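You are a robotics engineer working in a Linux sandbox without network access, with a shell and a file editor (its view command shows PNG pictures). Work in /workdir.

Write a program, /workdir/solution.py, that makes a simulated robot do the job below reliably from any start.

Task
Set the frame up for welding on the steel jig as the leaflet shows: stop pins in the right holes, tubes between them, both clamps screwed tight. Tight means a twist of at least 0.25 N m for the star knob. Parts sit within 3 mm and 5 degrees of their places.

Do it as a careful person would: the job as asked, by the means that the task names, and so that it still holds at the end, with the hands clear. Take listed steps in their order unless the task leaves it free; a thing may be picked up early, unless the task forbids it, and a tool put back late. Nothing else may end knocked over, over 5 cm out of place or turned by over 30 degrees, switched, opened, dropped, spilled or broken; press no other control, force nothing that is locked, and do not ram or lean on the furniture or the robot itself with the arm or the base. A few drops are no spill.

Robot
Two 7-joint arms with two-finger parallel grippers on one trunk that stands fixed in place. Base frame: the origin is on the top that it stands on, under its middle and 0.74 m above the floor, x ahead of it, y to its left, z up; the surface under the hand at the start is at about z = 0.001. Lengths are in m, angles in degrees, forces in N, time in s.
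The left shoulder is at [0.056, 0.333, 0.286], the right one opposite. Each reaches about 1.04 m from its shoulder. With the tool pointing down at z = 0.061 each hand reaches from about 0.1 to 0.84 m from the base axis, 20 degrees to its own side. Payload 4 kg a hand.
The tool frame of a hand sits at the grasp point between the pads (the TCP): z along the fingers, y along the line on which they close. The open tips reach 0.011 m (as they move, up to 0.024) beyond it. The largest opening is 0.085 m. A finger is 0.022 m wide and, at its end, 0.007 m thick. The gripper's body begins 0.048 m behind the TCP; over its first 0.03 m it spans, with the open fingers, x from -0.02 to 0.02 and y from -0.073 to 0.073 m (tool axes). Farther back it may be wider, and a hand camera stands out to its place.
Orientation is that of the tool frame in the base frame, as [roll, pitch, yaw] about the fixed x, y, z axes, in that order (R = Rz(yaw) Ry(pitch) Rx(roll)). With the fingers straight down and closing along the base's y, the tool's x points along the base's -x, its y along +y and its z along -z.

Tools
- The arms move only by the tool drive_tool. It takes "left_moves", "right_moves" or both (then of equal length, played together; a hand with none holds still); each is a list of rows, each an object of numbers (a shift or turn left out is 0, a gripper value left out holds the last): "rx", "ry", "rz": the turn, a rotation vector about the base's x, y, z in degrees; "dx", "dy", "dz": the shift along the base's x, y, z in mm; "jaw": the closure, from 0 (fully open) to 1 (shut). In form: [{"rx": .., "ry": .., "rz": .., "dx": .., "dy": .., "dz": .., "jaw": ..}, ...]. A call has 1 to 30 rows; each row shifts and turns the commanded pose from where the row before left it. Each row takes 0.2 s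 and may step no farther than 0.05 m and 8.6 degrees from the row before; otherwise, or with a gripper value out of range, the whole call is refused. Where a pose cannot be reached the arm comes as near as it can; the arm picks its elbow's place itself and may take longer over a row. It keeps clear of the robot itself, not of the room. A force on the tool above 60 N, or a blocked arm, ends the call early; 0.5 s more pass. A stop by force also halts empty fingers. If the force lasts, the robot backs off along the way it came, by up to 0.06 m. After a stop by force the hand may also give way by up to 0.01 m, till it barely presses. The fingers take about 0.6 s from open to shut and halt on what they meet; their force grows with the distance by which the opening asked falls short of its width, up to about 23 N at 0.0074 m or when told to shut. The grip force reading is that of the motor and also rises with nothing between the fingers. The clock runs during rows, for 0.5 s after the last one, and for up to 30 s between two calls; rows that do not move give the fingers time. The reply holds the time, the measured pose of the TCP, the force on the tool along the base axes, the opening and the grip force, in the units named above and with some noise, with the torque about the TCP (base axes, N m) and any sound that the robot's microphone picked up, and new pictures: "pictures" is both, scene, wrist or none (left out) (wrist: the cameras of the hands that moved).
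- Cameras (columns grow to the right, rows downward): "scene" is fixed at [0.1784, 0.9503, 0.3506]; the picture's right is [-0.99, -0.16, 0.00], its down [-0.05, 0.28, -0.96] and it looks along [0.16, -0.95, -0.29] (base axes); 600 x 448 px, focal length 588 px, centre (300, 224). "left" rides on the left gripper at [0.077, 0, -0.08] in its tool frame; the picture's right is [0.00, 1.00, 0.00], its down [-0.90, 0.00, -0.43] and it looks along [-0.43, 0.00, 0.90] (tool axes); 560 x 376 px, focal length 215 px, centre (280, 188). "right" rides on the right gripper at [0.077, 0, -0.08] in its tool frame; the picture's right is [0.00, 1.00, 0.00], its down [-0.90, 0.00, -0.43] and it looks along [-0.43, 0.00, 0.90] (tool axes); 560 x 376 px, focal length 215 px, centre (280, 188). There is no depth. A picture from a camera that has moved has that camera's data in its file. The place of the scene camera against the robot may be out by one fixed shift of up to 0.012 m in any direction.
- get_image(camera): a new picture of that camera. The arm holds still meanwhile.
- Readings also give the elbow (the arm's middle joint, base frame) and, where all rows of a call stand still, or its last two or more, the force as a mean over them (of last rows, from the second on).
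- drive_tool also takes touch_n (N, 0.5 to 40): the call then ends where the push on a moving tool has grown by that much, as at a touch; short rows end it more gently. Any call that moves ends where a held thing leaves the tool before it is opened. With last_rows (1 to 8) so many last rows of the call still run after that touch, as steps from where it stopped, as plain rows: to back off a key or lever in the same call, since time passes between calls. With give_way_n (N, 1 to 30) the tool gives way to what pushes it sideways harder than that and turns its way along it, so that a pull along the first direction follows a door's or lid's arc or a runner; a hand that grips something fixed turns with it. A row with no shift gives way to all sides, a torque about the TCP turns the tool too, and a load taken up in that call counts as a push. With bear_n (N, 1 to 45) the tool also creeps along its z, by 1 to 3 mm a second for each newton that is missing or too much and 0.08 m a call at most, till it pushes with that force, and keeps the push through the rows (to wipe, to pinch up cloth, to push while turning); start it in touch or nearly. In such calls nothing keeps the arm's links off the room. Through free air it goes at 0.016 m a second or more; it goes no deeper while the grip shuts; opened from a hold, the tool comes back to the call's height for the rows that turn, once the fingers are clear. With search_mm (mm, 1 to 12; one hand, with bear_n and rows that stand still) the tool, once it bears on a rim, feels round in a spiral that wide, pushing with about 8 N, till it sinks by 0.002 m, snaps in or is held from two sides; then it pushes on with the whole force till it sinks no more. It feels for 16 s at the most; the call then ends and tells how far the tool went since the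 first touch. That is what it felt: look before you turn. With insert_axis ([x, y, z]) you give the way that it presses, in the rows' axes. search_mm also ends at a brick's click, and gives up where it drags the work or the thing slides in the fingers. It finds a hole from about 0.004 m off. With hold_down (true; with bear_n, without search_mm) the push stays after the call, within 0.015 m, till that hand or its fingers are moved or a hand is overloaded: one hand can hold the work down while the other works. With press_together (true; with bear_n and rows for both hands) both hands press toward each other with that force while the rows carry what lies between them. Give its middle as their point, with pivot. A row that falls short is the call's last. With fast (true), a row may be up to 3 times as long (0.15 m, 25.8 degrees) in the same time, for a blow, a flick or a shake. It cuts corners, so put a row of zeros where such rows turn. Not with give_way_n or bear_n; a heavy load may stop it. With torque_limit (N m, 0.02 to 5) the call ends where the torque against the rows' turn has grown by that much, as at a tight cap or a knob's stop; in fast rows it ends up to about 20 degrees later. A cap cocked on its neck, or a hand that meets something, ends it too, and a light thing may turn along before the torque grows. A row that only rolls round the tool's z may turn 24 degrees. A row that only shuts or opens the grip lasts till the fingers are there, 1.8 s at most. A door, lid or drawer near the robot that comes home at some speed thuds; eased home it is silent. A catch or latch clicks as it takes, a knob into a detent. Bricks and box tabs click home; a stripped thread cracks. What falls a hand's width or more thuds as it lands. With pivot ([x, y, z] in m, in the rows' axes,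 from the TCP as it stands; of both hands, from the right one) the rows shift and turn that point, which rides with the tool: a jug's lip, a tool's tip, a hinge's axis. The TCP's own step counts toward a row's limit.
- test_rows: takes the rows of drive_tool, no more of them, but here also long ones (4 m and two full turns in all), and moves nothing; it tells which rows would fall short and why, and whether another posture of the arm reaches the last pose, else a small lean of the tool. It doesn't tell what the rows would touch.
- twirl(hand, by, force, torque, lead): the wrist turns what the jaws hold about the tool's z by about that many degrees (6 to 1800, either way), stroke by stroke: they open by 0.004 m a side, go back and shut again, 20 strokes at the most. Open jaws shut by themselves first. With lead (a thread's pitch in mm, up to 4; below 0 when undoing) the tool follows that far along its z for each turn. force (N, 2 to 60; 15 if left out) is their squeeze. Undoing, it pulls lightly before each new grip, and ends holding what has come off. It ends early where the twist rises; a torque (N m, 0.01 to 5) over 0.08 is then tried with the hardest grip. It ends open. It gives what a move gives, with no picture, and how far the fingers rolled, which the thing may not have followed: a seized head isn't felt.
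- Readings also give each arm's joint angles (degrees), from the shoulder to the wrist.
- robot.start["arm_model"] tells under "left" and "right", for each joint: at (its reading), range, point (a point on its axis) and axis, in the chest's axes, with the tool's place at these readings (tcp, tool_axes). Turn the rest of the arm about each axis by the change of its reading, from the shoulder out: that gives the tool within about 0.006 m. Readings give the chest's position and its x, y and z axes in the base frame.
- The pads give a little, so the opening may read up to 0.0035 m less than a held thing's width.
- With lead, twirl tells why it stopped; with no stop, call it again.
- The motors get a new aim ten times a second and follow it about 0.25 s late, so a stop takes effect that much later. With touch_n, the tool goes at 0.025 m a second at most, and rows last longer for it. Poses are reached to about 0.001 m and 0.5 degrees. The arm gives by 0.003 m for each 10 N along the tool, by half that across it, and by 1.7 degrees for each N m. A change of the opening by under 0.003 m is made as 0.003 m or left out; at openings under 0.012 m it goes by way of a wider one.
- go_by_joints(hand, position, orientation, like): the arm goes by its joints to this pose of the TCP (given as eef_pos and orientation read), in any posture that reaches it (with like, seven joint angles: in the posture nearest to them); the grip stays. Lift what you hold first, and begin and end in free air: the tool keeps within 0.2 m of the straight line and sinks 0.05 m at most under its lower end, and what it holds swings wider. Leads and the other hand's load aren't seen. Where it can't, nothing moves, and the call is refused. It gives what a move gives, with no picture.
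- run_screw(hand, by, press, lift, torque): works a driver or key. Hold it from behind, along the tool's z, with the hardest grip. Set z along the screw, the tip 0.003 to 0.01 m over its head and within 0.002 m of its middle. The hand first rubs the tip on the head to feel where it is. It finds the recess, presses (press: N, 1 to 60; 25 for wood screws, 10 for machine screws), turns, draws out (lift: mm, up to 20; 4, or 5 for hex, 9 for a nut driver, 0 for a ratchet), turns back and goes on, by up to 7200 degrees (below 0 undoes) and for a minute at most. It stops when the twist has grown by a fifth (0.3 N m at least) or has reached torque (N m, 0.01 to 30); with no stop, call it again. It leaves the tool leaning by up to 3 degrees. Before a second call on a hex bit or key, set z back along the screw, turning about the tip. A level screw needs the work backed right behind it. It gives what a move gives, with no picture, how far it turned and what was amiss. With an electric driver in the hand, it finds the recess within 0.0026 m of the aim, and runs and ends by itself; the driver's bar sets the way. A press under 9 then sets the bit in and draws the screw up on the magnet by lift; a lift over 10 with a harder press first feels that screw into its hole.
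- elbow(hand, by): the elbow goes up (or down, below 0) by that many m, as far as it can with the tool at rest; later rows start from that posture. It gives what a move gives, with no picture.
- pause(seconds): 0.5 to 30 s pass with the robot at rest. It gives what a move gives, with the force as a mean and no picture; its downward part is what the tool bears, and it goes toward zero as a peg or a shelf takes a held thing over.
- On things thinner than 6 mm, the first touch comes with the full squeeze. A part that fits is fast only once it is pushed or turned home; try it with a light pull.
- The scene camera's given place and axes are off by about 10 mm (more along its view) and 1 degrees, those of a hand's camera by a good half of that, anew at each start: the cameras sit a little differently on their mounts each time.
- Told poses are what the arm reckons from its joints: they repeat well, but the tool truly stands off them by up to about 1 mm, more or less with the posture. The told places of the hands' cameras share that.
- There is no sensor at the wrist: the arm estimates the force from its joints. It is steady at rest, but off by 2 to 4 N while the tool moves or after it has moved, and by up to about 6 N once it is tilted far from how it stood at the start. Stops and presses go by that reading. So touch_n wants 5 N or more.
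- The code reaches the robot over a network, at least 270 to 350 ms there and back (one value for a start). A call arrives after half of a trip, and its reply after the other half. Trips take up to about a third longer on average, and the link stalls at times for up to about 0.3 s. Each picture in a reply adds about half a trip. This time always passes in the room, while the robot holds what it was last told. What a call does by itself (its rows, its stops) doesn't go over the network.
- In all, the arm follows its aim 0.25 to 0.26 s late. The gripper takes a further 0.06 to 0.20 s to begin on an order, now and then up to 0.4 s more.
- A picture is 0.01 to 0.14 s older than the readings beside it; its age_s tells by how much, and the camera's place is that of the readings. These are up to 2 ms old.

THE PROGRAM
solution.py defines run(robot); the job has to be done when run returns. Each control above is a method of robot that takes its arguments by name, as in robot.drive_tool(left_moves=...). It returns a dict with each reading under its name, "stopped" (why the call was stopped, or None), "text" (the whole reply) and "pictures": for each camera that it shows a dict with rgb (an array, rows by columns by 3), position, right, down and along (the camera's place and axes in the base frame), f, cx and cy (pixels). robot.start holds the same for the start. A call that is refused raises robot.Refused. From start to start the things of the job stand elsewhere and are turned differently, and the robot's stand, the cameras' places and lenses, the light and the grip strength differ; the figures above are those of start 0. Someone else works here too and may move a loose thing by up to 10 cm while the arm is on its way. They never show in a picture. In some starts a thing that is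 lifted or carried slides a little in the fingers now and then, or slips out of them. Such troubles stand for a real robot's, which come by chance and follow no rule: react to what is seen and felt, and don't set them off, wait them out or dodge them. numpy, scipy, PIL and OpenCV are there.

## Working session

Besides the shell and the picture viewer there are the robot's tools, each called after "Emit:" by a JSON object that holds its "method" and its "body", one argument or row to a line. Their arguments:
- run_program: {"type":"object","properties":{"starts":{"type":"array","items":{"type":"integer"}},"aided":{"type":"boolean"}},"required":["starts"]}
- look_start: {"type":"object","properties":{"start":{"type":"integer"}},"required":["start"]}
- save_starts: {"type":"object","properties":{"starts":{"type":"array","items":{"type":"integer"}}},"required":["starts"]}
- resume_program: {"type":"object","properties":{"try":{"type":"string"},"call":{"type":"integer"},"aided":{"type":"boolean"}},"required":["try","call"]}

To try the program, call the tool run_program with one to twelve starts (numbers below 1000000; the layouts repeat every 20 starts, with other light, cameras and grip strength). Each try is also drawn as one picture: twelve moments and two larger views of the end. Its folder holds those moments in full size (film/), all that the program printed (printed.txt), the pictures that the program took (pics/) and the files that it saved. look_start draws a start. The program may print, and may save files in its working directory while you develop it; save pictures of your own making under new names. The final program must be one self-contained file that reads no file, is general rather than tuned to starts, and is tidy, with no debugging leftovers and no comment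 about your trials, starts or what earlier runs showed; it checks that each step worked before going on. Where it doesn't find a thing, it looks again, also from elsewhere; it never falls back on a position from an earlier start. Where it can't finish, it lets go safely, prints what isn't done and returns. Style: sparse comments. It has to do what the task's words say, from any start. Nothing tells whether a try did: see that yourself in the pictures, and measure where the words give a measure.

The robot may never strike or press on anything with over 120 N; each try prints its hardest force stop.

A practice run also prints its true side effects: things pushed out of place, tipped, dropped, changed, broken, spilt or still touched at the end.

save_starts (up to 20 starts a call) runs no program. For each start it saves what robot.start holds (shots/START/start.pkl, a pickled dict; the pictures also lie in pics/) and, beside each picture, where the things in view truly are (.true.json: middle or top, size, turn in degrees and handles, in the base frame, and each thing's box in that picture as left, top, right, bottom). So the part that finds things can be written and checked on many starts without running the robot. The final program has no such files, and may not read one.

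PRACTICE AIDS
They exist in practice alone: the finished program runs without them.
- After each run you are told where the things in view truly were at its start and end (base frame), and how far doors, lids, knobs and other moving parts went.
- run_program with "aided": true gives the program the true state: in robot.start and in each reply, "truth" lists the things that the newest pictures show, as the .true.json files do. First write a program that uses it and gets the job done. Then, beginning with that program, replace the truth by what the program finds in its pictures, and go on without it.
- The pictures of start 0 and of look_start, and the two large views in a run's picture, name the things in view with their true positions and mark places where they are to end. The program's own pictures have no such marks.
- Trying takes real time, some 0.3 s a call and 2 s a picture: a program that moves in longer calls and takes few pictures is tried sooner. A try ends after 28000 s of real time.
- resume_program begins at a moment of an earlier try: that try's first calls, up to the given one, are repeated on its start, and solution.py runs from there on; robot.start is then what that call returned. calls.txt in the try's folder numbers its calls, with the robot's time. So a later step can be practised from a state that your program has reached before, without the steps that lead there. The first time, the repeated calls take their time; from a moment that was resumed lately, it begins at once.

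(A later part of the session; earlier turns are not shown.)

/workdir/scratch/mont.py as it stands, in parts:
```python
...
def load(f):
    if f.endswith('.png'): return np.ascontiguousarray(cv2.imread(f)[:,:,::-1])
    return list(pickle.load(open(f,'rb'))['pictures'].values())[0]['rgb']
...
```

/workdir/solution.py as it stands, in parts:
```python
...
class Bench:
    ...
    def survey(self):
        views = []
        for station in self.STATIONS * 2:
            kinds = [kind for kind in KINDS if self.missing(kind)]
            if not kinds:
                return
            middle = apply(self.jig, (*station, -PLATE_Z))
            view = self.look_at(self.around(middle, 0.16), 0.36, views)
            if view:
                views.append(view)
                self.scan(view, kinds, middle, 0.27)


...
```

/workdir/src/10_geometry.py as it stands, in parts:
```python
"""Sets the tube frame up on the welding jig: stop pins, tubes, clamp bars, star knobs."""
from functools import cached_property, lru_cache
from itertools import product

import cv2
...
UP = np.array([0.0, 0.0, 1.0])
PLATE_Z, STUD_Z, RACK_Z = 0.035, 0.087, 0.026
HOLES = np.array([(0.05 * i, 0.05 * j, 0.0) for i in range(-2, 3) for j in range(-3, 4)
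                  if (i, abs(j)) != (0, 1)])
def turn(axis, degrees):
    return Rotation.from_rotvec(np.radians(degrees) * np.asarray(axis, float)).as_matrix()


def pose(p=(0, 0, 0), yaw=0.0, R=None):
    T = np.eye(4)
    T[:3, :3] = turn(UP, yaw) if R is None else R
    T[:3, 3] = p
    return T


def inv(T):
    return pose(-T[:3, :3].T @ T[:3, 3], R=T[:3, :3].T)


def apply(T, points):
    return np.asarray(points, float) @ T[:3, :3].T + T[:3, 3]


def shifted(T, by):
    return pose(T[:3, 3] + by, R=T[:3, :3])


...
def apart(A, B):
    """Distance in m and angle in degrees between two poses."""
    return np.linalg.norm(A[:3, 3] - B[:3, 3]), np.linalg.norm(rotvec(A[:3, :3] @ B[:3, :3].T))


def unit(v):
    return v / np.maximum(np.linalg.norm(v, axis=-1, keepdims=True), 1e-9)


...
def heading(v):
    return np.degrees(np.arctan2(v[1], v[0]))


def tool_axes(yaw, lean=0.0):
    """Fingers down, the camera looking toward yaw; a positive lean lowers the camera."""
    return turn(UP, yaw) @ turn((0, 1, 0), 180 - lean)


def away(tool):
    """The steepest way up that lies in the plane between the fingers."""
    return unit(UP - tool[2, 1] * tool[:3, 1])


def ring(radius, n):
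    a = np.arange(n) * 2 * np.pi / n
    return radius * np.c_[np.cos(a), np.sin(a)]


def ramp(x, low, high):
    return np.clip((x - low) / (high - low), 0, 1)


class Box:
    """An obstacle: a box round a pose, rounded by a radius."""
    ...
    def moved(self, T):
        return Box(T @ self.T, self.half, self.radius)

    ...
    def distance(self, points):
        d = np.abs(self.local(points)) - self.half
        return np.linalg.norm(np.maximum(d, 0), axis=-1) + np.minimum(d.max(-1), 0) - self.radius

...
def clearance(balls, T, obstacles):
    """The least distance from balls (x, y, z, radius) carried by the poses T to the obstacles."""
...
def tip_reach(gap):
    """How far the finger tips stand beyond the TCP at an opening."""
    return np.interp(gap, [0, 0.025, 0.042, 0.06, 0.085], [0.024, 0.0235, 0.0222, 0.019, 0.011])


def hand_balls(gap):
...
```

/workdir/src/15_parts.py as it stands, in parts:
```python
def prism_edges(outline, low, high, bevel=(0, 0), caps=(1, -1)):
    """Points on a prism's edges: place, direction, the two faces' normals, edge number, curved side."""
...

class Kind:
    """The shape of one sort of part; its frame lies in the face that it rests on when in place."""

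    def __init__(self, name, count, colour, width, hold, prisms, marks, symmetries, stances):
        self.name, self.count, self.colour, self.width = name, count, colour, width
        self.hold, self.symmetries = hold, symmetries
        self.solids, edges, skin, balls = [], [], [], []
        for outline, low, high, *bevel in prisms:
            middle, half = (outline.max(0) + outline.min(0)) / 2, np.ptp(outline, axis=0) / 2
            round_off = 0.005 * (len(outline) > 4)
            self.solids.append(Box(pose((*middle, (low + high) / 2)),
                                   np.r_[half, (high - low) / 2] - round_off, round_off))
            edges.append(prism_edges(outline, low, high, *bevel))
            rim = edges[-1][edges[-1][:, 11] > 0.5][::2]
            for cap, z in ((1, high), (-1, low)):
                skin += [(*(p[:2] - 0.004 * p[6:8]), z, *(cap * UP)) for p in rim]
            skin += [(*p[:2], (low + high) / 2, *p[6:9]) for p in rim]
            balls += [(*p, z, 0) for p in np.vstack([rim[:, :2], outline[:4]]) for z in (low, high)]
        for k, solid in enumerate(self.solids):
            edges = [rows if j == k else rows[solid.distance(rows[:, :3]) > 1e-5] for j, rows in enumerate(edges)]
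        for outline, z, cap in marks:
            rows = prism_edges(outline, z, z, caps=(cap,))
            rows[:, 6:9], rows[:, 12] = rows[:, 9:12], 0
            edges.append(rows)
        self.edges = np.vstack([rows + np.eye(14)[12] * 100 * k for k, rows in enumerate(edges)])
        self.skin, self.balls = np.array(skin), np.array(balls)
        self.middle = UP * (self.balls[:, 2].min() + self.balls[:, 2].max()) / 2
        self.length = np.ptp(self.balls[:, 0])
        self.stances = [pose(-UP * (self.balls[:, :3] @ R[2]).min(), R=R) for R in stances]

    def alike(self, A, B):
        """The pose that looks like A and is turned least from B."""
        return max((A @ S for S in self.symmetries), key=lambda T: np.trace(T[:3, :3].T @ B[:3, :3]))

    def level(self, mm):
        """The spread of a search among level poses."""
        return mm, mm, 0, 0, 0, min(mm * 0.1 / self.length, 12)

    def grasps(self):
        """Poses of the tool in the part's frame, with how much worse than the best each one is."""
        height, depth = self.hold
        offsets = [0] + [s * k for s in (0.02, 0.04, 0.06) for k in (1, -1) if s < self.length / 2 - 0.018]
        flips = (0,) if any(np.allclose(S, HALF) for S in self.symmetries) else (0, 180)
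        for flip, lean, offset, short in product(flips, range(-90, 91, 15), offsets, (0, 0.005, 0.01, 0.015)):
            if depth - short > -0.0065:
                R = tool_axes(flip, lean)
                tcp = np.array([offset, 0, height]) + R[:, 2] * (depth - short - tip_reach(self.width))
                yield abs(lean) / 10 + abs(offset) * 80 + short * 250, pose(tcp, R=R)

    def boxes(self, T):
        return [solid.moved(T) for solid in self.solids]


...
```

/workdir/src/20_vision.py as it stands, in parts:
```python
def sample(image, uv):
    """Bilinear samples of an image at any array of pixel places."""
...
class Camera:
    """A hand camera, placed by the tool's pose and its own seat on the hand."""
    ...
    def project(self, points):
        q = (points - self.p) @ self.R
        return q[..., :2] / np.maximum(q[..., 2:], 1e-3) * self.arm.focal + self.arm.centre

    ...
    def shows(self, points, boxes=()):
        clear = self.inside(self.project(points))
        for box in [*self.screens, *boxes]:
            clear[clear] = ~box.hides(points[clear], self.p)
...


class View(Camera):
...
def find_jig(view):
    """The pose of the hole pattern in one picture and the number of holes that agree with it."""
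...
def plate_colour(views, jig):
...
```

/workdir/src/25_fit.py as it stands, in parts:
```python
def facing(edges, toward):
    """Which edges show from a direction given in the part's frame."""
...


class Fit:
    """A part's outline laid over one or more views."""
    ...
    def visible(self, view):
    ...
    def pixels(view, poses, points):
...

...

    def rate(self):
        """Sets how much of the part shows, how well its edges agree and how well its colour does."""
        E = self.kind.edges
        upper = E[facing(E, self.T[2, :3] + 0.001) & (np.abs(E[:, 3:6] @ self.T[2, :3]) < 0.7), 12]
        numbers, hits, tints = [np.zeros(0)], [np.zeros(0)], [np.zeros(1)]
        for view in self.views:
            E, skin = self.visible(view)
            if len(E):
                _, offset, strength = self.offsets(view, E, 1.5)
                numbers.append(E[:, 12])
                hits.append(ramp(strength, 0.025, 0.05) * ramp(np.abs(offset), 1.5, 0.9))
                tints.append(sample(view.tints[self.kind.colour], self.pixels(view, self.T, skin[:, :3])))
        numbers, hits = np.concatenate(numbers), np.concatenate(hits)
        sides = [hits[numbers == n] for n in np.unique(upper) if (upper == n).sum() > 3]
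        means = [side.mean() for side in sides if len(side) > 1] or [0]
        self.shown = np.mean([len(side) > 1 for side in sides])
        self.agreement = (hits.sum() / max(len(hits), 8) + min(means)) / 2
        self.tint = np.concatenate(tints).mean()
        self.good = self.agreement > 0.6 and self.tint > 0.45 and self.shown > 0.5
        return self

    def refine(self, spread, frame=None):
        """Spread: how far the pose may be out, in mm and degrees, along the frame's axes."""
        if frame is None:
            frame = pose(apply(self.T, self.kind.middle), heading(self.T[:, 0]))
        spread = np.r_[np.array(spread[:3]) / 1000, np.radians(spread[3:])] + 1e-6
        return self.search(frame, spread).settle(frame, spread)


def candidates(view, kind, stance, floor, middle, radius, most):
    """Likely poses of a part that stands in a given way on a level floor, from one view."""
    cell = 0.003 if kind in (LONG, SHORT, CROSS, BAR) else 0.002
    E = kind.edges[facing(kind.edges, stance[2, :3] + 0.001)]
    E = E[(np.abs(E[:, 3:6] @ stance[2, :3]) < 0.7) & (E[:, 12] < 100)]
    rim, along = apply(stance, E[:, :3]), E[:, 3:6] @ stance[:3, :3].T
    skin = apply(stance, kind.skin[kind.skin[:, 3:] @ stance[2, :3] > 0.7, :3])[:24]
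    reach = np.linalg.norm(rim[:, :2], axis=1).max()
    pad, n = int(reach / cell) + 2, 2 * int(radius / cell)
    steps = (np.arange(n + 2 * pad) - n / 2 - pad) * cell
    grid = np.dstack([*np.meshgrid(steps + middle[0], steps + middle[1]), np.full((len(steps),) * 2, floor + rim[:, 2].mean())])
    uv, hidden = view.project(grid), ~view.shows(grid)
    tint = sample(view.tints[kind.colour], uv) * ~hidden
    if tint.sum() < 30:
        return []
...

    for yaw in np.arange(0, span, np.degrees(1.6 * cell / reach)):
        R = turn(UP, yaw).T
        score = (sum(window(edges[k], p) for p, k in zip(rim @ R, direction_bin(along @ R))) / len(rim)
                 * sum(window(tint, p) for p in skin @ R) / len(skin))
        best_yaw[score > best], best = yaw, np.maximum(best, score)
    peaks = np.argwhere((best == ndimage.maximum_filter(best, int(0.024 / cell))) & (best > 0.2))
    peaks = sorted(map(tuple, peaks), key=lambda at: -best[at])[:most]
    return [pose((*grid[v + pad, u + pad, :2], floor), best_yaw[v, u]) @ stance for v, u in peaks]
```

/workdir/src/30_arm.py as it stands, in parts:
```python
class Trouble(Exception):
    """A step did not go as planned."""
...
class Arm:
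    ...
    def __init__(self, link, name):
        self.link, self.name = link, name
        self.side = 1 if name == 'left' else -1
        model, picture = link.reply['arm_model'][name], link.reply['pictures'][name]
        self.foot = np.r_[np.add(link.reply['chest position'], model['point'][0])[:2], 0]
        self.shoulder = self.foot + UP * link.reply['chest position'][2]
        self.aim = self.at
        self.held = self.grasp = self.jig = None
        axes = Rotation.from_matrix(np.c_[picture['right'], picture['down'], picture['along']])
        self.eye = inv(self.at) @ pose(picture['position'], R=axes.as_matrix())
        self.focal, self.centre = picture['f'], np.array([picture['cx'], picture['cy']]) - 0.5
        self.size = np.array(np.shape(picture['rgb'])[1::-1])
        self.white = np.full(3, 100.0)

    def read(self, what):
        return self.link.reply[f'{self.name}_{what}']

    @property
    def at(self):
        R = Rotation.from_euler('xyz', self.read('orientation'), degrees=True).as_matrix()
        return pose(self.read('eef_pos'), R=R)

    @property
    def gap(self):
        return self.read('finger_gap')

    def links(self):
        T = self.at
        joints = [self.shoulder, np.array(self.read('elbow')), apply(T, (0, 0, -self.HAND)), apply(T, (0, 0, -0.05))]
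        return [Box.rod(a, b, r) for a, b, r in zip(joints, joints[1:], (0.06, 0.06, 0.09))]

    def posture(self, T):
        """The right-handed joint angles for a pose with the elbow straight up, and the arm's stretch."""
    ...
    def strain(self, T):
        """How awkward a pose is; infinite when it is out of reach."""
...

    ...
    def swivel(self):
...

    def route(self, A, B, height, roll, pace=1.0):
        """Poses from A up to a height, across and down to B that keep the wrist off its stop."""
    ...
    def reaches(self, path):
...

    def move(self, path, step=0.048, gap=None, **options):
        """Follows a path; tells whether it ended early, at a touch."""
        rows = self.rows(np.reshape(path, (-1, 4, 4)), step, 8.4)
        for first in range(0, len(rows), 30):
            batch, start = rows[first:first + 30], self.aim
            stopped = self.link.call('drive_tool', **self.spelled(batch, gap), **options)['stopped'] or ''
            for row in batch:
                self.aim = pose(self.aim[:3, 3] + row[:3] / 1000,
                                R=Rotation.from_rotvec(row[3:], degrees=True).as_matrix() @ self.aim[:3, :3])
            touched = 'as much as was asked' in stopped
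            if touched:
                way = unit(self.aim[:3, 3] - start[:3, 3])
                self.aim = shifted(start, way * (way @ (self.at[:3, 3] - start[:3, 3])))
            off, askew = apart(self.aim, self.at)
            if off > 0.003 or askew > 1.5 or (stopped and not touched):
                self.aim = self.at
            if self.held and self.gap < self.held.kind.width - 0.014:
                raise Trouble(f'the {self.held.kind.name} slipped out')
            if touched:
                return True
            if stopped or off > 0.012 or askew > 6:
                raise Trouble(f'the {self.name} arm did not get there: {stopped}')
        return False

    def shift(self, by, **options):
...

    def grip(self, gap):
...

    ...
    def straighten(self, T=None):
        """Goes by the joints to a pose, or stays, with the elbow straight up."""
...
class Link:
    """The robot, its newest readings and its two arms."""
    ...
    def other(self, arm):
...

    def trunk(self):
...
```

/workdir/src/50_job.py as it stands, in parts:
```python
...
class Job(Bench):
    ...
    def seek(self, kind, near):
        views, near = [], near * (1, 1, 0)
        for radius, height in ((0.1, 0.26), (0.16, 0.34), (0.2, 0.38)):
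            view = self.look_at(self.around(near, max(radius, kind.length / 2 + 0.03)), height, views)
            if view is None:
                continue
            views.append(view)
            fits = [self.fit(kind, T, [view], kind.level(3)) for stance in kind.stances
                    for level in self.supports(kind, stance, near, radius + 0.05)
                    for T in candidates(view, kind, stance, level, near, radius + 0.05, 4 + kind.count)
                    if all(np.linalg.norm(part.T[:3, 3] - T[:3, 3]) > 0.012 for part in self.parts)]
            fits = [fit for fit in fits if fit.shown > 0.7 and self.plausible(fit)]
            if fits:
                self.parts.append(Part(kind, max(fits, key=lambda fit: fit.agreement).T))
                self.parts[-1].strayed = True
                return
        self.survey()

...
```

```bash
cd /workdir
python3 - <<'E'
p='src/15_parts.py'; s=open(p).read()
a=s.index('class Kind:')
s=s[:a]+'''class Kind:
    """The shape of one sort of part; its frame lies in the face that it rests on when in place."""

    def __init__(self, name, count, colour, prisms, marks, symmetries, stances, sides):
        self.name, self.count, self.colour, self.symmetries = name, count, colour, np.array(symmetries)
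        self.solids, edges, skin, balls = [], [], [], []
        for outline, low, high, *bevel in prisms:
            middle, half = (outline.max(0) + outline.min(0)) / 2, np.ptp(outline, axis=0) / 2
            round_off = 0.005 * (len(outline) > 4)
            self.solids.append(Box(pose((*middle, (low + high) / 2)),
                                   np.r_[half, (high - low) / 2] - round_off, round_off))
            edges.append(prism_edges(outline, low, high, *bevel))
            rim = edges[-1][edges[-1][:, 11] > 0.5][::2]
            for cap, z in ((1, high), (-1, low)):
                skin += [(*(p[:2] - 0.004 * p[6:8]), z, *(cap * UP)) for p in rim]
            skin += [(*p[:2], (low + high) / 2, *p[6:9]) for p in rim]
            balls += [(*p, z, 0) for p in np.vstack([rim[:, :2], outline[:4]]) for z in (low, high)]
        for k, solid in enumerate(self.solids):
            edges = [rows if j == k else rows[solid.distance(rows[:, :3]) > 1e-5] for j, rows in enumerate(edges)]
        for outline, z, cap in marks:
            rows = prism_edges(outline, z, z, caps=(cap,))
            rows[:, 6:9], rows[:, 12] = rows[:, 9:12], 0
            edges.append(rows)
        self.edges = np.vstack([rows + np.eye(14)[12] * 100 * k for k, rows in enumerate(edges)])
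        self.skin, self.balls = np.array(skin), np.array(balls)
        self.middle = UP * (self.balls[:, 2].min() + self.balls[:, 2].max()) / 2
        self.length = np.ptp(self.balls[:, 0])
        self.slender = self.length > 0.1
        self.stances = [SAME] + [self.standing(turn((1, 0, 0), roll)) for roll in stances]
        self.grips = [grip for side in sides for grip in self.grips_from(*side)]

    def standing(self, R):
        return pose(-UP * (self.balls[:, :3] @ R[2]).min(), R=R)

    def grips_from(self, cost, frame, width, depth, leans):
        """Poses of the tool in the part's frame, each with a cost and the part's width there."""
        offsets = [s for s in (0, 0.02, -0.02, 0.04, -0.04, 0.06, -0.06) if abs(s) < 0.3 * self.length]
        flips = (0,) if any(np.allclose(S, HALF) for S in self.symmetries) else (0, 180)
        for flip, lean, offset, short in product(flips, leans, offsets, (0, 0.004, 0.008, 0.012, 0.015)):
            if depth - short > (-0.006 if self.slender else 0):
                R = tool_axes(flip, lean)
                tcp = np.array([offset, 0, 0]) + R[:, 2] * (depth - short - tip_reach(width))
                yield Grip(cost + abs(offset) * 80 + short * 250, frame @ pose(tcp, R=R), width)

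    def slants(self, T):
        """For each grip, how near to straight down the tool can be at a part that lies at T."""
        down = -(T @ self.symmetries)[:, 2, :3] @ np.array([grip.T[:3, 2] for grip in self.grips]).T
        return np.degrees(np.arccos(np.clip(down.max(0), -1, 1)))

    def alike(self, A, B):
        """The pose that looks like A and is turned least from B."""
        if self is PIN:
            M = A[:3, :3].T @ B[:3, :3]
            return A @ pose(yaw=heading((M[0, 0] + M[1, 1], M[1, 0] - M[0, 1])))
        return max(A @ self.symmetries, key=lambda T: np.trace(T[:3, :3].T @ B[:3, :3]))

    def level(self, mm):
        """The spread of a search among level poses."""
        return mm, mm, 0, 0, 0, min(mm * 0.1 / self.length, 12)

    def loose(self, mm):
        yaw = self.level(mm)[5]
        return mm, mm, mm, 2.5 * mm, min(2 * yaw, 12), yaw

    def boxes(self, T):
        return [solid.moved(T) for solid in self.solids]


def mitred(length):
    return np.array([(-length / 2, -0.0125), (length / 2, -0.0125),
                     (length / 2 - 0.025, 0.0125), (0.025 - length / 2, 0.0125)])


def oblong(x, y, middle=(0, 0)):
    return np.array([(-x, -y), (x, -y), (x, y), (-x, y)]) / 2 + middle


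def turned_over(height, axis):
    return pose((0, 0, height), R=turn(axis, 180))


def rolled(height, degrees):
    return pose((0, 0, height), R=turn((1, 0, 0), degrees))


Grip = namedtuple('Grip', 'cost T width')
SAME, HALF = np.eye(4), pose(yaw=180)
ALONG, ALL_ROUND = range(-60, 61, 15), range(-180, 180, 15)
STAR = ring(1, 36) * np.tile([0.0208, 0.0203, 0.0183, 0.0181, 0.0183, 0.0203], 6)[:, None]
TUBE_SIDES = [(0, rolled(0.0125, a), 0.025, 0.0095, ALONG) for a in (0, 90, 180, 270)]

PIN = Kind('stop pin', 8, 'brass',
           prisms=[(ring(0.0125, 24), 0, 0.038, (0, 0.0017)), (ring(0.0075, 24), -0.02, 0, (0.001, 0))],
           marks=[], symmetries=[pose(yaw=a) for a in range(0, 360, 15)], stances=(90, 180),
           sides=[(0, rolled(0.02, 0), 0.025, 0.0145, ALL_ROUND)]
           + [(4, rolled(0.009, a), 0.058, 0.0095, [0]) for a in (90, 270)])
LONG = Kind('long tube', 2, 'steel', prisms=[(mitred(0.272), 0, 0.025)],
            marks=[(oblong(0.0134, 0.009, (0, 0.008)), 0.025, 1)],
            symmetries=[SAME], stances=(90, 270, 180), sides=TUBE_SIDES)
SHORT = Kind('short tube', 2, 'steel', prisms=[(mitred(0.172), 0, 0.025)], marks=[],
             symmetries=[SAME, turned_over(0.025, (0, 1, 0))], stances=(90, 270), sides=TUBE_SIDES)
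CROSS = Kind('cross tube', 1, 'steel',
             prisms=[(oblong(0.122, 0.025), 0, 0.025)]
             + [(oblong(0.008, 0.012, (x, 0)), 0.023, 0.025) for x in (-0.065, 0.065)],
             marks=[], symmetries=[SAME, HALF], stances=(90, 180), sides=TUBE_SIDES)
BAR = Kind('clamp bar', 2, 'red', prisms=[(oblong(0.168, 0.028), 0, 0.015)],
           marks=[(ring(0.0055, 12), 0.015, 1), (ring(0.0055, 12), 0, -1)],
           symmetries=[SAME, HALF, turned_over(0.015, (0, 1, 0)), turned_over(0.015, (1, 0, 0))], stances=(90,),
           sides=[(0, rolled(0.0075, 0), 0.028, 0.0045, ALONG), (0, rolled(0.0075, 90), 0.015, 0.0095, ALONG)])
KNOB = Kind('star knob', 2, 'black', prisms=[(STAR, 0.012, 0.027), (ring(0.011, 24), 0, 0.012)],
            marks=[(ring(0.0053, 12), 0.027, 1), (ring(0.0053, 12), 0, -1)],
            symmetries=[pose(yaw=a) for a in range(0, 360, 60)], stances=(52, 90, 180),
            sides=[(a / 100, pose((0, 0, 0.0195), a), 0.0405, 0.0095, ALL_ROUND) for a in (0, 15, 30, 45)]
            + [(4, rolled(0.0135, a), 0.027, 0.0095, (-15, 0, 15, 30)) for a in (90, 270)])
KINDS = [PIN, LONG, SHORT, CROSS, BAR, KNOB]
'''
open(p,'w').write(s)
p='src/10_geometry.py'; s=open(p).read()
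s=s.replace("from functools import cached_property, lru_cache\nfrom itertools import product\n","from collections import namedtuple\nfrom functools import cached_property, lru_cache\nfrom itertools import islice, product, takewhile\n")
open(p,'w').write(s)
E
grep -n -B3 -A12 'fit check short' runs/009_start1/log.txt | grep -v -E '# joints' | cut -c1-170 | head -30; grep -n -B6 -A3 'pick False' runs/009_start1/log.txt | cut -c1-220 | head -30
```

```text
161-[303 572s]   in hand True (0.8 0.1 27.3 y-0.1 t179.7) [ 0.  -0.3 -0.1] jig (-0.3 0.0 0.0 y0.0 t0.0)
162-[307 576s]   homed [-0.9  0.4 41.9] [ 0.3  -0.01  0.23] [ 41  67 -58  52  52  81  96]
163-[308 580s]   down True [-0.1  0.3  0.9] [-2.3, 0.0, 3.2]
164:[311 584s]    fit check short tube (381.9 230.1 35.0 y-179.8 t0.0) sh1.00 ag0.47 ti0.85 err[-1.1  0.1 -0.5] yaw-180.0 tilt0
165-[311 584s] check raised the short tube is not where it was expected
166-[311 584s] fill raised the short tube is not where it was expected
168-[315 592s]   view seek right [0.372 0.245 0.26 ] [ 47  46  -3  69 -19  60  80]
169-[315 592s]    fit seek short tube (382.6 230.3 35.0 y-179.9 t0.0) sh1.00 ag0.79 ti0.91 err[-0.4  0.3 -0.5] yaw-180.0 tilt0
170-[315 592s]    fit seek short tube (382.5 230.3 35.0 y-179.9 t0.0) sh1.00 ag0.78 ti0.91 err[-0.5  0.3 -0.5] yaw-180.0 tilt0
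171-[315 592s]    fit seek short tube (378.4 242.7 47.5 y0.2 t90.0) sh1.00 ag0.95 ti0.86 err[-4.6  0.2 -0.5] yaw-180.0 tilt0
172-[315 592s]    fit seek short tube (375.8 217.7 47.5 y-179.9 t90.0) sh1.00 ag0.95 ti0.88 err[-7.2  0.2 -0.5] yaw-180.0 tilt0
173-[315 592s]    fit seek short tube (443.9 160.2 47.5 y90.2 t90.0) sh1.00 ag0.91 ti0.79 no truth
174-[315 592s]    fit seek short tube (293.9 149.3 47.5 y89.9 t90.0) sh1.00 ag0.86 ti0.89 no truth
175-[315 592s]    fit seek short tube (369.9 242.7 47.5 y0.1 t90.0) sh1.00 ag0.89 ti0.88 err[-13.    0.2  -0.5] yaw-180.0 tilt0
176-[315 592s]    fit seek short tube (293.9 174.8 47.5 y90.1 t90.0) sh1.00 ag0.78 ti0.79 err[-76.6 -55.2  -0.5] yaw-180.0 tilt0
216-[352 669s]   down True [ 0.6 -0.  -0.2] [1.5, 0.7, 1.4]
217-[355 673s]    fit check clamp bar (380.7 155.5 60.0 y-179.6 t0.0) sh1.00 ag0.89 ti0.93 err[-0.3  0.5 -0.5] yaw0.0 tilt0
218-[355 673s] CHECK clamp bar at x = 0 mm, y = 50 mm on the jig True (-0.1 0.1 -0.0 y0.3 t0.0)
219-[355 673s] plan clamp bar (247.1 -313.7 -0.0 y29.6 t0.0) ('left', '(247.1 -313.7 26.3 y29.6 t180.0)', np.float64(0.04), 'G', array([-0.   ,  0.   ,  0.026]))
220-[358 678s]   view pick left [ 0.317 -0.276  0.194] [  70   61  -11   44   10   76 -108]
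221-[358 678s]    fit spot clamp bar (246.8 -313.8 0.0 y29.8 t0.0) sh1.00 ag1.00 ti0.96 err[-0.2  0.2 -0.5] yaw30.0 tilt0
222:[364 686s] pick False gap 0.0401
223-[364 686s] plan clamp bar (246.8 -313.8 0.0 y29.8 t0.0) ('left', '(246.8 -313.8 26.3 y-150.2 t180.0)', np.float64(0.04), 'G', array([-0.   ,  0.   ,  0.026]))
224-[367 696s]   # joints left [74. 60. -0. 44. -0. 76. 76.] [73.2, 60.4, -2.0, 43.1, 1.9, 76.6, 75.6]
225-[368 697s]   view pick left [ 0.176 -0.351  0.193] [73 60 -2 43  2 77 76]
```

```bash
cd /workdir && python3 - <<'E'
p='src/25_fit.py'; s=open(p).read()
a=s.index('    def rate(self):'); b=s.index('    def refine(self')
s=s[:a]+'''    def rate(self):
        """Sets how much of the part shows, how well its edges agree and how well its colour does."""
        E = self.kind.edges
        upper = E[facing(E, self.T[2, :3] + 0.001) & (np.abs(E[:, 3:6] @ self.T[2, :3]) < 0.7), 12]
        numbers, hits, tints = [np.zeros(0)], [np.zeros(0)], [np.zeros(1)]
        for view in self.views:
            E, skin = self.visible(view)
            if len(E):
                _, offset, strength = self.offsets(view, E, 1.5)
                numbers.append(E[:, 12])
                hits.append(ramp(strength, 0.025, 0.05) * ramp(np.abs(offset), 1.5, 0.9))
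                tints.append(sample(view.tints[self.kind.colour], self.pixels(view, self.T, skin[:, :3])))
        by_view = [each for each in hits if len(each) > 12]
        numbers, hits = np.concatenate(numbers), np.concatenate(hits)
        sides = [hits[numbers == n] for n in np.unique(upper) if (upper == n).sum() > 3]
        self.shown = np.mean([len(side) > 1 for side in sides]) * (len(by_view) >= min(len(self.views), 2))
        self.match = hits.sum() / max(len(hits), 8)
        self.agreement = (self.match + min([each.mean() for each in sides + by_view if len(each) > 1], default=0)) / 2
        self.tint = np.concatenate(tints).mean()
        self.good = self.agreement > 0.6 and self.tint > 0.45 and self.shown > 0.5
        return self

'''+s[b:]
s=s.replace('''    """Likely poses of a part that stands in a given way on a level floor, from one view."""
    cell = 0.003 if kind in (LONG, SHORT, CROSS, BAR) else 0.002''','''    """Scores and likely poses of a part that stands in a given way on a level floor, from one view."""
    cell = 0.003 if kind.slender else 0.002''')
s=s.replace("return [pose((*grid[v + pad, u + pad, :2], floor), best_yaw[v, u]) @ stance for v, u in peaks]","return [(best[v, u], pose((*grid[v + pad, u + pad, :2], floor), best_yaw[v, u]) @ stance) for v, u in peaks]")
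s=s.replace("skin = apply(stance, kind.skin[kind.skin[:, 3:] @ stance[2, :3] > 0.7, :3])[:24]","skin = apply(stance, kind.skin[kind.skin[:, 3:] @ stance[2, :3] > 0.6, :3])[:24]")
open(p,'w').write(s)

p='src/30_arm.py'; s=open(p).read()
s=s.replace("        self.held = self.grasp = self.jig = None\n","        self.held = self.grasp = self.width = self.jig = None\n")
s=s.replace('''    def links(self):''','''    @property
    def lost_hold(self):
        return self.held is not None and self.gap < self.width - 0.01

    def links(self):''')
s=s.replace("if self.held and self.gap < self.held.kind.width - 0.014:","if self.lost_hold:")
open(p,'w').write(s)
E
cat > src/40_bench.py <<'E'


class Part:
    def __init__(self, kind, T):
        self.kind, self.T = kind, T
        self.barred = []

    @property
    def middle(self):
        return apply(self.T, self.kind.middle)


class Bench:
    """What is known of the work place, and the moves among its things."""
    CELL = 0.005

    def __init__(self, robot):
        self.link = Link(robot)
        self.arms = self.link.arms
        self.jig = self.rack = None
        self.leaflet = -0.32, 0.32
        self.parts = []
        self.cells = np.dstack([*np.mgrid[-0.55:0.42:self.CELL, -0.65:0.8:self.CELL]])
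        self.bare = np.zeros(self.cells.shape[:2], bool)

    def stands(self):
        """The leaflet stand behind the jig, and the room kept for the next work place's."""
        if self.jig is None:
            return []
        slope = pose(R=turn((0, 1, 0), 27)) @ pose((0.08, 0, 0.14))
        return [Box(self.jig @ pose((0.165, (a + b) / 2, -PLATE_Z)) @ slope, (0.08, (b - a) / 2, 0.165))
                for a, b in (self.leaflet, (0.57, 1.05))]

    def plate(self):
        return Box(self.jig @ pose((0, 0, -PLATE_Z / 2)), (0.125, 0.175, PLATE_Z / 2))

    def studs(self):
        return [Box(self.jig @ pose((0, y, 0)), (0.004, 0.004, STUD_Z - PLATE_Z)) for y in (-0.05, 0.05)]

    def things(self, without=None):
        """What a part may rest on, besides the bench top."""
        skipped = [without] + [arm.held for arm in self.arms]
        return ([self.plate()] + [self.rack] * (self.rack is not None)
                + [box for part in self.parts if part not in skipped for box in part.kind.boxes(part.T)])

    def obstacles(self, without=None):
        fixed = [Box(pose((0, 0, -0.5)), (3, 3, 0.5))] + self.link.trunk()
        if self.jig is None:
            return fixed + [Box(pose((0.9, 0, 0)), (0.45, 3, 0.28))]
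        wall = Box(self.jig @ pose((0.91, 0, 0)), (0.5, 3, 3))
        return fixed + [wall] + self.stands() + self.studs() + self.things(without)

    def floor(self, z=0.0):
        """The cells of the bench top, in the base frame."""
        return apply(self.jig, np.dstack([self.cells, np.full(self.bare.shape, z - PLATE_Z)]))

    def cell_of(self, points):
        at = np.round((apply(inv(self.jig), points)[..., :2] - self.cells[0, 0]) / self.CELL).astype(int)
        return tuple(np.moveaxis(np.clip(at, 0, np.array(self.bare.shape) - 1), -1, 0))

    def way(self, arm, A, B, roll, gaps, load=None, grasp=None):
        """The lowest route from A to B that passes everything, or None."""
        balls, margin = np.vstack([hand_balls(gap) for gap in gaps]), 0.015
        obstacles = self.obstacles(load) + [Box(SAME, (3, 3, 0.025))]
        obstacles += self.link.other(arm).links()[:None if A is arm.aim else 1]
        if load:
            points = load.kind.balls
            balls = np.vstack([balls, np.c_[apply(inv(grasp), points[:, :3]), points[:, 3]]])
            margin = 0.007 + 0.03 * load.kind.length
        for height in np.arange(max(min(A[2, 3], B[2, 3]), 0.05), 0.42, 0.012):
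            for pace in (1, 3, 1 / 3):
                path = arm.route(A, B, height, roll, pace)
                across = [T for P, Q in zip(path[:-2], path[1:-1]) for T in (P, (P + Q) / 2, Q)]
                if (all(0.247 < arm.posture(T)[1] < 0.732 for T in path)
                        and clearance(balls, across, obstacles) > margin):
                    return path
        return None

    def travel(self, arm, T, gap=None):
        """Takes a hand, with what it holds, to a pose; tells whether it found a way."""
        if T is not self.rest(arm):
            self.park(self.link.other(arm))
        for again in (False, True):
            path = self.way(arm, arm.aim, T, arm.roll(), (arm.gap, gap or arm.gap), arm.held, arm.grasp)
            if path and arm.reaches(path):
                arm.move(path, 0.03 if arm.held else 0.048, gap)
                if not arm.held and arm.swivel() > 25:
                    arm.straighten()
                return True
            if arm.held or again or arm.swivel() < 8 or not arm.straighten():
                break
        return False

    @lru_cache
    def rest(self, arm):
        return pose(arm.foot + turn(UP, 62 * arm.side) @ (0.41, 0, 0.29), R=tool_axes(62 * arm.side + 180))

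    def park(self, arm):
        rest = self.rest(arm)
        if apart(arm.aim, rest)[0] > 0.02 and not (self.travel(arm, rest) or arm.straighten(rest)):
            raise Trouble(f'the {arm.name} arm cannot get out of the way')

    def withdraw(self, arm, by):
        way = away(arm.aim)
        heights = [h for h in np.arange(0.04, by + 0.001, 0.01) if 0.247 < arm.posture(shifted(arm.aim, way * h))[1] < 0.73]
        arm.shift(way * max(heights, default=0.04))
E
cat > src/45_lookout.py <<'E'


def around(middle, radius):
    return middle + np.c_[np.vstack([ring(radius, 12), ring(radius / 2, 6)]), np.zeros(18)]


class Lookout(Bench):
    """Finds the jig and the parts with the hand cameras."""
    STATIONS = [(0, 0.33), (0.05, -0.33), (-0.2, -0.33), (-0.22, -0.05), (-0.2, 0.25), (0.22, 0.4),
                (-0.2, 0.5), (-0.4, -0.33), (0.25, -0.38), (0, 0), (0.03, 0.55), (-0.36, 0.12)]
    LEVELS = np.array([0, RACK_Z, PLATE_Z, PLATE_Z + 0.025, PLATE_Z + 0.04])

    def screens(self, arm):
        return self.stands() + self.link.trunk() + self.link.other(arm).links() + arm.links()[:1]

    def look(self, arm):
        arm.move(arm.aim, pictures='wrist')
        return View(arm, self.link.reply['pictures'][arm.name], self.screens(arm))

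    def look_at(self, points, height, unlike=()):
        """A view of some points from above, not from where the views in unlike were taken."""
        middle, options = points.mean(0), []
        obstacles, balls, screens = self.obstacles(), hand_balls(Arm.FULL), self.stands() + self.link.trunk()
        for arm in self.arms:
            roll = arm.roll()
            for yaw, (lean, slant) in product(range(0, 360, 30), ((0, 6), (0, 18), (0, 32), (-20, -8), (-20, 4))):
                R = tool_axes(yaw, lean)
                eye = middle + turn(UP, yaw) @ (-height * np.tan(np.radians(slant)), 0, height)
                T = pose(eye - R @ arm.eye[:3, 3], R=R)
                cost = arm.strain(T)
                if cost < np.inf and clearance(balls, T, obstacles) > 0.02:
                    steep = unit(eye - points)[:, 2] * Camera(arm, T, Arm.FULL, screens).shows(points)
                    cost += 8 * (1 - steep.mean()) + abs(arm.posture(T)[0][6] - roll) / 400 + apart(T, arm.aim)[0]
                    cost += sum(4 * ramp(np.linalg.norm(unit(v.p - middle) - unit(eye - middle)), 0.45, 0.1) for v in unlike)
                    options.append((cost, arm, T))
        for _, arm, T in sorted(options, key=lambda option: option[0])[:8]:
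            if self.travel(arm, T, Arm.FULL):
                return self.look(arm)
        return None

    def find_the_jig(self):
        views = [View(arm, self.link.reply['pictures'][arm.name], []) for arm in self.arms]
        guess = max(map(find_jig, views), key=lambda found: found[1])[0]
        for arm in self.arms:
            arm.move(pose((min(arm.aim[0, 3], 0.44), arm.aim[1, 3], 0.33), R=arm.aim[:3, :3]))
        views = []
        for middle in [guess[:3, 3], *((0.33, y, PLATE_Z) for y in (0, -0.25, 0.25, -0.5, 0.5))]:
            for _ in range(2):
                view = self.look_at(around(np.minimum(middle, (0.42, 1, 1)), 0.18), 0.38, views[-1:])
                if view is None:
                    break
                views.append(view)
                jig, count = find_jig(view)
                if count > 26:
                    self.jig = jig
                    return view.arm
                if count < 14:
                    break
                middle = jig[:3, 3]
        raise Trouble('the jig was not found')

    def calibrate(self, arm):
        """Finds how the camera sits on the hand, and the jig to a fraction of a millimetre."""
        views, side = [], np.sign(arm.roll()) or 1
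        obstacles, balls, holes = self.obstacles(), hand_balls(Arm.FULL), apply(self.jig, HOLES)
        for roll, height in ((115, 0.2), (60, 0.15), (0, 0.24), (-60, 0.15), (-115, 0.2), (-90, 0.27), (30, 0.2)):
            options = []
            for x, y in product((-0.12, -0.06, 0, 0.05), np.arange(-0.18, 0.19, 0.06)):
                p = apply(self.jig, (x, y, height - PLATE_Z))
                T = pose(p, R=tool_axes(heading(p - arm.foot) + 180 + side * roll))
                if arm.strain(T) < np.inf and clearance(balls, T, obstacles) > 0.02:
                    spread = min([0.14] + [np.linalg.norm(p[:2] - v.tool[:2, 3]) for v in views])
                    count = Camera(arm, T, Arm.FULL, []).shows(holes).sum()
                    options.append((arm.strain(T) - min(count, 24) / 6 - 14 * spread, T))
            if options and self.travel(arm, min(options, key=lambda option: option[0])[1], Arm.FULL):
                views.append(self.look(arm))
            if len(views) >= 5:
                eye, jig, good = calibrate(views, arm.eye, self.jig)
                if good:
                    arm.eye, arm.jig, self.jig = eye, jig, jig
                    arm.white = plate_colour(views, jig)
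                    return views
        raise Trouble(f'the {arm.name} camera could not be set by the jig')

    def find_the_leaflet(self, views):
        y = np.arange(-0.45, 0.45, 0.005)
        foot = apply(self.jig, np.c_[np.full_like(y, 0.181), y, np.full_like(y, 0.015 - PLATE_Z)])
        paper = 0
        for view in views:
            view.screens = view.screens[len(self.stands()):]
            paper = paper + view.shows(foot) * (1 - 2 * sample(view.tints['green'], view.project(foot)))
        middle = y[np.convolve(np.clip(paper, -1, 1), np.ones(85), 'same').argmax()]
        if abs(middle) < 0.2:
            self.leaflet = middle - 0.22, middle + 0.22

    def fit(self, kind, T, views, spread, without=None):
        seated = kind is PIN and T[2, 2] > 0.95
        seat = [Box(T @ pose((0, 0, -0.02)), (0.05, 0.05, 0.02))] * int(seated)
        return Fit(kind, T, views, self.things(without) + seat).refine(spread)

    def plausible(self, fit):
        """Whether a fit is good and leaves the part outside everything else."""
        inner = apply(fit.T, fit.kind.middle + 0.6 * (fit.kind.skin[:, :3] - fit.kind.middle))
        inner = inner[inner[:, 2] > apply(fit.T, fit.kind.middle)[2] - 0.002]
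        others = self.things() + self.stands() + self.link.trunk()
        return fit.good and clearance(np.c_[inner, np.zeros(len(inner))], SAME, others) > -0.003

    def note(self, kind, T):
        part = Part(kind, T)
        self.parts.append(part)
        if part.middle[2] < 0.022:
            self.bare |= kind.boxes(T)[0].distance(self.floor(part.middle[2])) < 0.02
        return part

    def missing(self, kind):
        return kind.count - sum(part.kind is kind for part in self.parts)

    def map_bench(self, view):
        floor = self.floor()
        seen = view.shows(floor) & (np.linalg.norm(floor - view.p, axis=2) < 0.55)
        self.bare |= seen & (sample(view.tints['green'], view.project(floor)) > 0.6)

    def scan(self, view, kinds, middle, radius):
        """Takes in the parts that stand upright in a view, on the bench top or in the rack."""
        for kind in kinds:
            for _, T in candidates(view, kind, SAME, RACK_Z * (kind is PIN), middle, radius, 2 * kind.count + 2):
                if all(np.linalg.norm(part.T[:3, 3] - T[:3, 3]) > 0.015 for part in self.parts):
                    fit = self.fit(kind, T, [view], kind.level(3))
                    if fit.shown > 0.99 and self.plausible(fit) and self.missing(kind):
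                        self.note(kind, fit.T)
        pins = np.array([part.T[:2, 3] for part in self.parts if part.kind is PIN])
        if self.rack is None and len(pins) == PIN.count:
            (x, y), size, yaw = cv2.minAreaRect((pins * 1000).astype(np.float32))
            self.rack = Box(pose((x / 1000, y / 1000, RACK_Z / 2), yaw), (*(np.array(size) / 2000 + 0.029), RACK_Z / 2))

    def survey(self):
        views = []
        for station in self.STATIONS * 2:
            kinds = [kind for kind in KINDS if self.missing(kind)]
            if not kinds:
                return
            middle = apply(self.jig, (*station, -PLATE_Z))
            view = self.look_at(around(middle, 0.16), 0.36, views[-len(self.STATIONS):][:len(views) // len(self.STATIONS)])
            if view:
                views.append(view)
                self.map_bench(view)
                self.scan(view, kinds, middle, 0.27)

    def at_rest(self, kind, T, floor, view):
        """How a part that seems to lie at T on a level floor would rest on the things there, or None."""
        middle, along = apply(T, kind.middle), pose(yaw=heading(T[:, 0]))
        s = np.linspace(-1, 1, 31) * (kind.length / 2 - 0.006) * kind.slender
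        z = np.arange(0.001, 0.1, 0.002)
        column = (middle * (1, 1, 0) + s[:, None] * along[:3, 0])[:, None] + z[:, None] * UP
        inside = np.any([box.distance(column) < 0 for box in self.things()], axis=0)
        heights, slopes = (inside * (z + 0.001)).max(1), np.linspace(-0.6, 0.6, 121)
        levels = (heights - slopes[:, None] * s).max(1)
        k = (levels + 0.005 * np.abs(slopes)).argmin()
        if abs(levels[k] - floor) > 0.012:
            return None
        ray = view.p - middle
        tilt = pose(middle, R=turn(along[:3, 1], -np.degrees(np.arctan(slopes[k])))) @ pose(-middle)
        return shifted(tilt @ T, ray / ray[2] * (levels[k] - floor))

    def sightings(self, kind, view, middle, radius):
        """The ways in which a stray part may lie near a point, going by one view."""
        guesses, kept = [], []
        for stance, floor in product(kind.stances, (0, 0.018, 0.035, 0.055, 0.075)):
            for score, T in candidates(view, kind, stance, floor, middle, radius, 6 + kind.count):
                guesses.append((score + 0.1 * (stance is SAME), self.at_rest(kind, T, floor, view)))
        for _, T in sorted(guesses, key=lambda guess: -guess[0]):
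            if T is not None and not any(np.less(apart(kind.alike(T, other), other), (0.005, 10)).all() for other in kept):
                kept.append(T)
        fits = [self.fit(kind, T, [view], kind.loose(3)) for T in kept[:20]]
        return sorted((fit for fit in fits if fit.match > 0.6 and fit.tint > 0.4 and fit.shown > 0.4),
                      key=lambda fit: -fit.agreement - 0.15 * self.plausible(fit))

    def levelled(self, fit):
        """A fit made exactly level if it nearly is, on the nearest known height."""
        kind, T = fit.kind, fit.T
        if kind is PIN and abs(T[2, 2]) < 0.99:
            T = T @ pose(yaw=heading(T[2, :2]) - 90)
        axis = T[:3, np.abs(T[2, :3]).argmax()]
        axis = axis * np.sign(axis[2])
        lean = np.degrees(np.arccos(min(axis[2], 1)))
        if lean < min(0.3 / kind.length, 7):
            middle = apply(T, kind.middle)
            T = pose(middle, R=turn(unit(np.cross(axis, UP)), lean)) @ pose(-middle) @ T
            base = T[2, 3] if T[2, 2] > 0.99 else apply(T, kind.balls[:, :3])[:, 2].min()
            drop = min(self.LEVELS - base, key=abs)
            level = self.fit(kind, shifted(T, UP * drop), fit.views, kind.level(1.5))
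            if abs(drop) < 0.004 and level.good:
                return level.T
        return fit.T

    def identify(self, kind, guesses, views):
        """The pose among some guesses that all views bear out, or None."""
        fits = [self.fit(kind, guess.T, views, kind.loose(4)) for guess in guesses]
        fits = [fit for fit in fits if fit.shown > 0.6 and self.plausible(fit)]
        if not fits:
            return None
        upright = max(kind.symmetries[:, 2, 2].min() * -1, 0)
        best = max(fits, key=lambda fit: fit.agreement + 0.15 * kind.slender * (max(fit.T[2, 2], -fit.T[2, 2] * upright) > 0.8))
        return self.levelled(best)

    def seek(self, kind, near):
        """Looks for a stray part, first near a point and then all over the bench."""
        near = near * (1, 1, 0)
        stations = sorted(apply(self.jig, np.c_[self.STATIONS, np.full(len(self.STATIONS), -PLATE_Z)]),
                          key=lambda station: np.linalg.norm(station - near))
        tried = []
        for middle, radius in [(near, 0.11), (near, 0.18), (near, 0.18)] + [(station, 0.2) for station in stations]:
            first = self.look_at(around(middle, radius + kind.length / 4), 0.22 + 0.7 * radius, tried[-2:])
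            if first is None:
                continue
            tried.append(first)
            self.map_bench(first)
            guesses = self.sightings(kind, first, middle, radius + 0.04)[:8]
            if not guesses:
                continue
            middle = apply(guesses[0].T, kind.middle)
            second = self.look_at(around(middle, 0.03 + kind.length / 2), 0.2 + 0.3 * kind.length, [first])
            if second:
                T = self.identify(kind, guesses + self.sightings(kind, second, middle, 0.07)[:4], [first, second])
                if T is not None:
                    return self.note(kind, T)
        raise Trouble(f'a {kind.name} cannot be found')

    def spot(self, part, view):
        """Measures a part anew; tells whether it is still there."""
        kind, level = part.kind, np.abs(part.T[2, :3]).max() > 0.99999
        for mm in (2, 6):
            fit = self.fit(kind, part.T, [view], kind.level(mm) if level else (mm, mm, 1, 2, 1, kind.level(mm)[5]), part)
            if fit.good or mm == 2 and fit.match > 0.8 and fit.tint > 0.45:
                part.T = kind.alike(fit.T, part.T)
                return True
        return False
E
sed -i 's/view = self.look_at(around(middle, 0.16), 0.36, views\[-len(self.STATIONS):\]\[:len(views) \/\/ len(self.STATIONS)\])/view = self.look_at(around(middle, 0.16), 0.36, views[station])/; s/        views = \[\]\n        for station in self.STATIONS/XX/' src/45_lookout.py
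python3 - <<'E'
p='/workdir/src/45_lookout.py'; s=open(p).read()
s=s.replace("""        views = []
        for station in self.STATIONS * 2:""","""        views = {station: [] for station in self.STATIONS}
        for station in self.STATIONS * 2:""").replace("""                views.append(view)
                self.map_bench(view)
                self.scan""","""                views[station].append(view)
                self.map_bench(view)
                self.scan""")
s=s.replace("""        upright = max(kind.symmetries[:, 2, 2].min() * -1, 0)
        best = max(fits, key=lambda fit: fit.agreement + 0.15 * kind.slender * (max(fit.T[2, 2], -fit.T[2, 2] * upright) > 0.8))
        return self.levelled(best)
""","""        return self.levelled(max(fits, key=lambda fit: fit.agreement + 0.15 * kind.slender * (kind.tilt(fit.T) < 35)))
""")
open(p,'w').write(s)
p='/workdir/src/15_parts.py'; s=open(p).read()
s=s.replace('''    def alike(self, A, B):''','''    def tilt(self, T):
        """How far from upright a part lies."""
        return np.degrees(np.arccos(np.clip((T @ self.symmetries)[:, 2, 2].max(), -1, 1)))

    def alike(self, A, B):''')
open(p,'w').write(s)
E
```

```text
(no output)
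```

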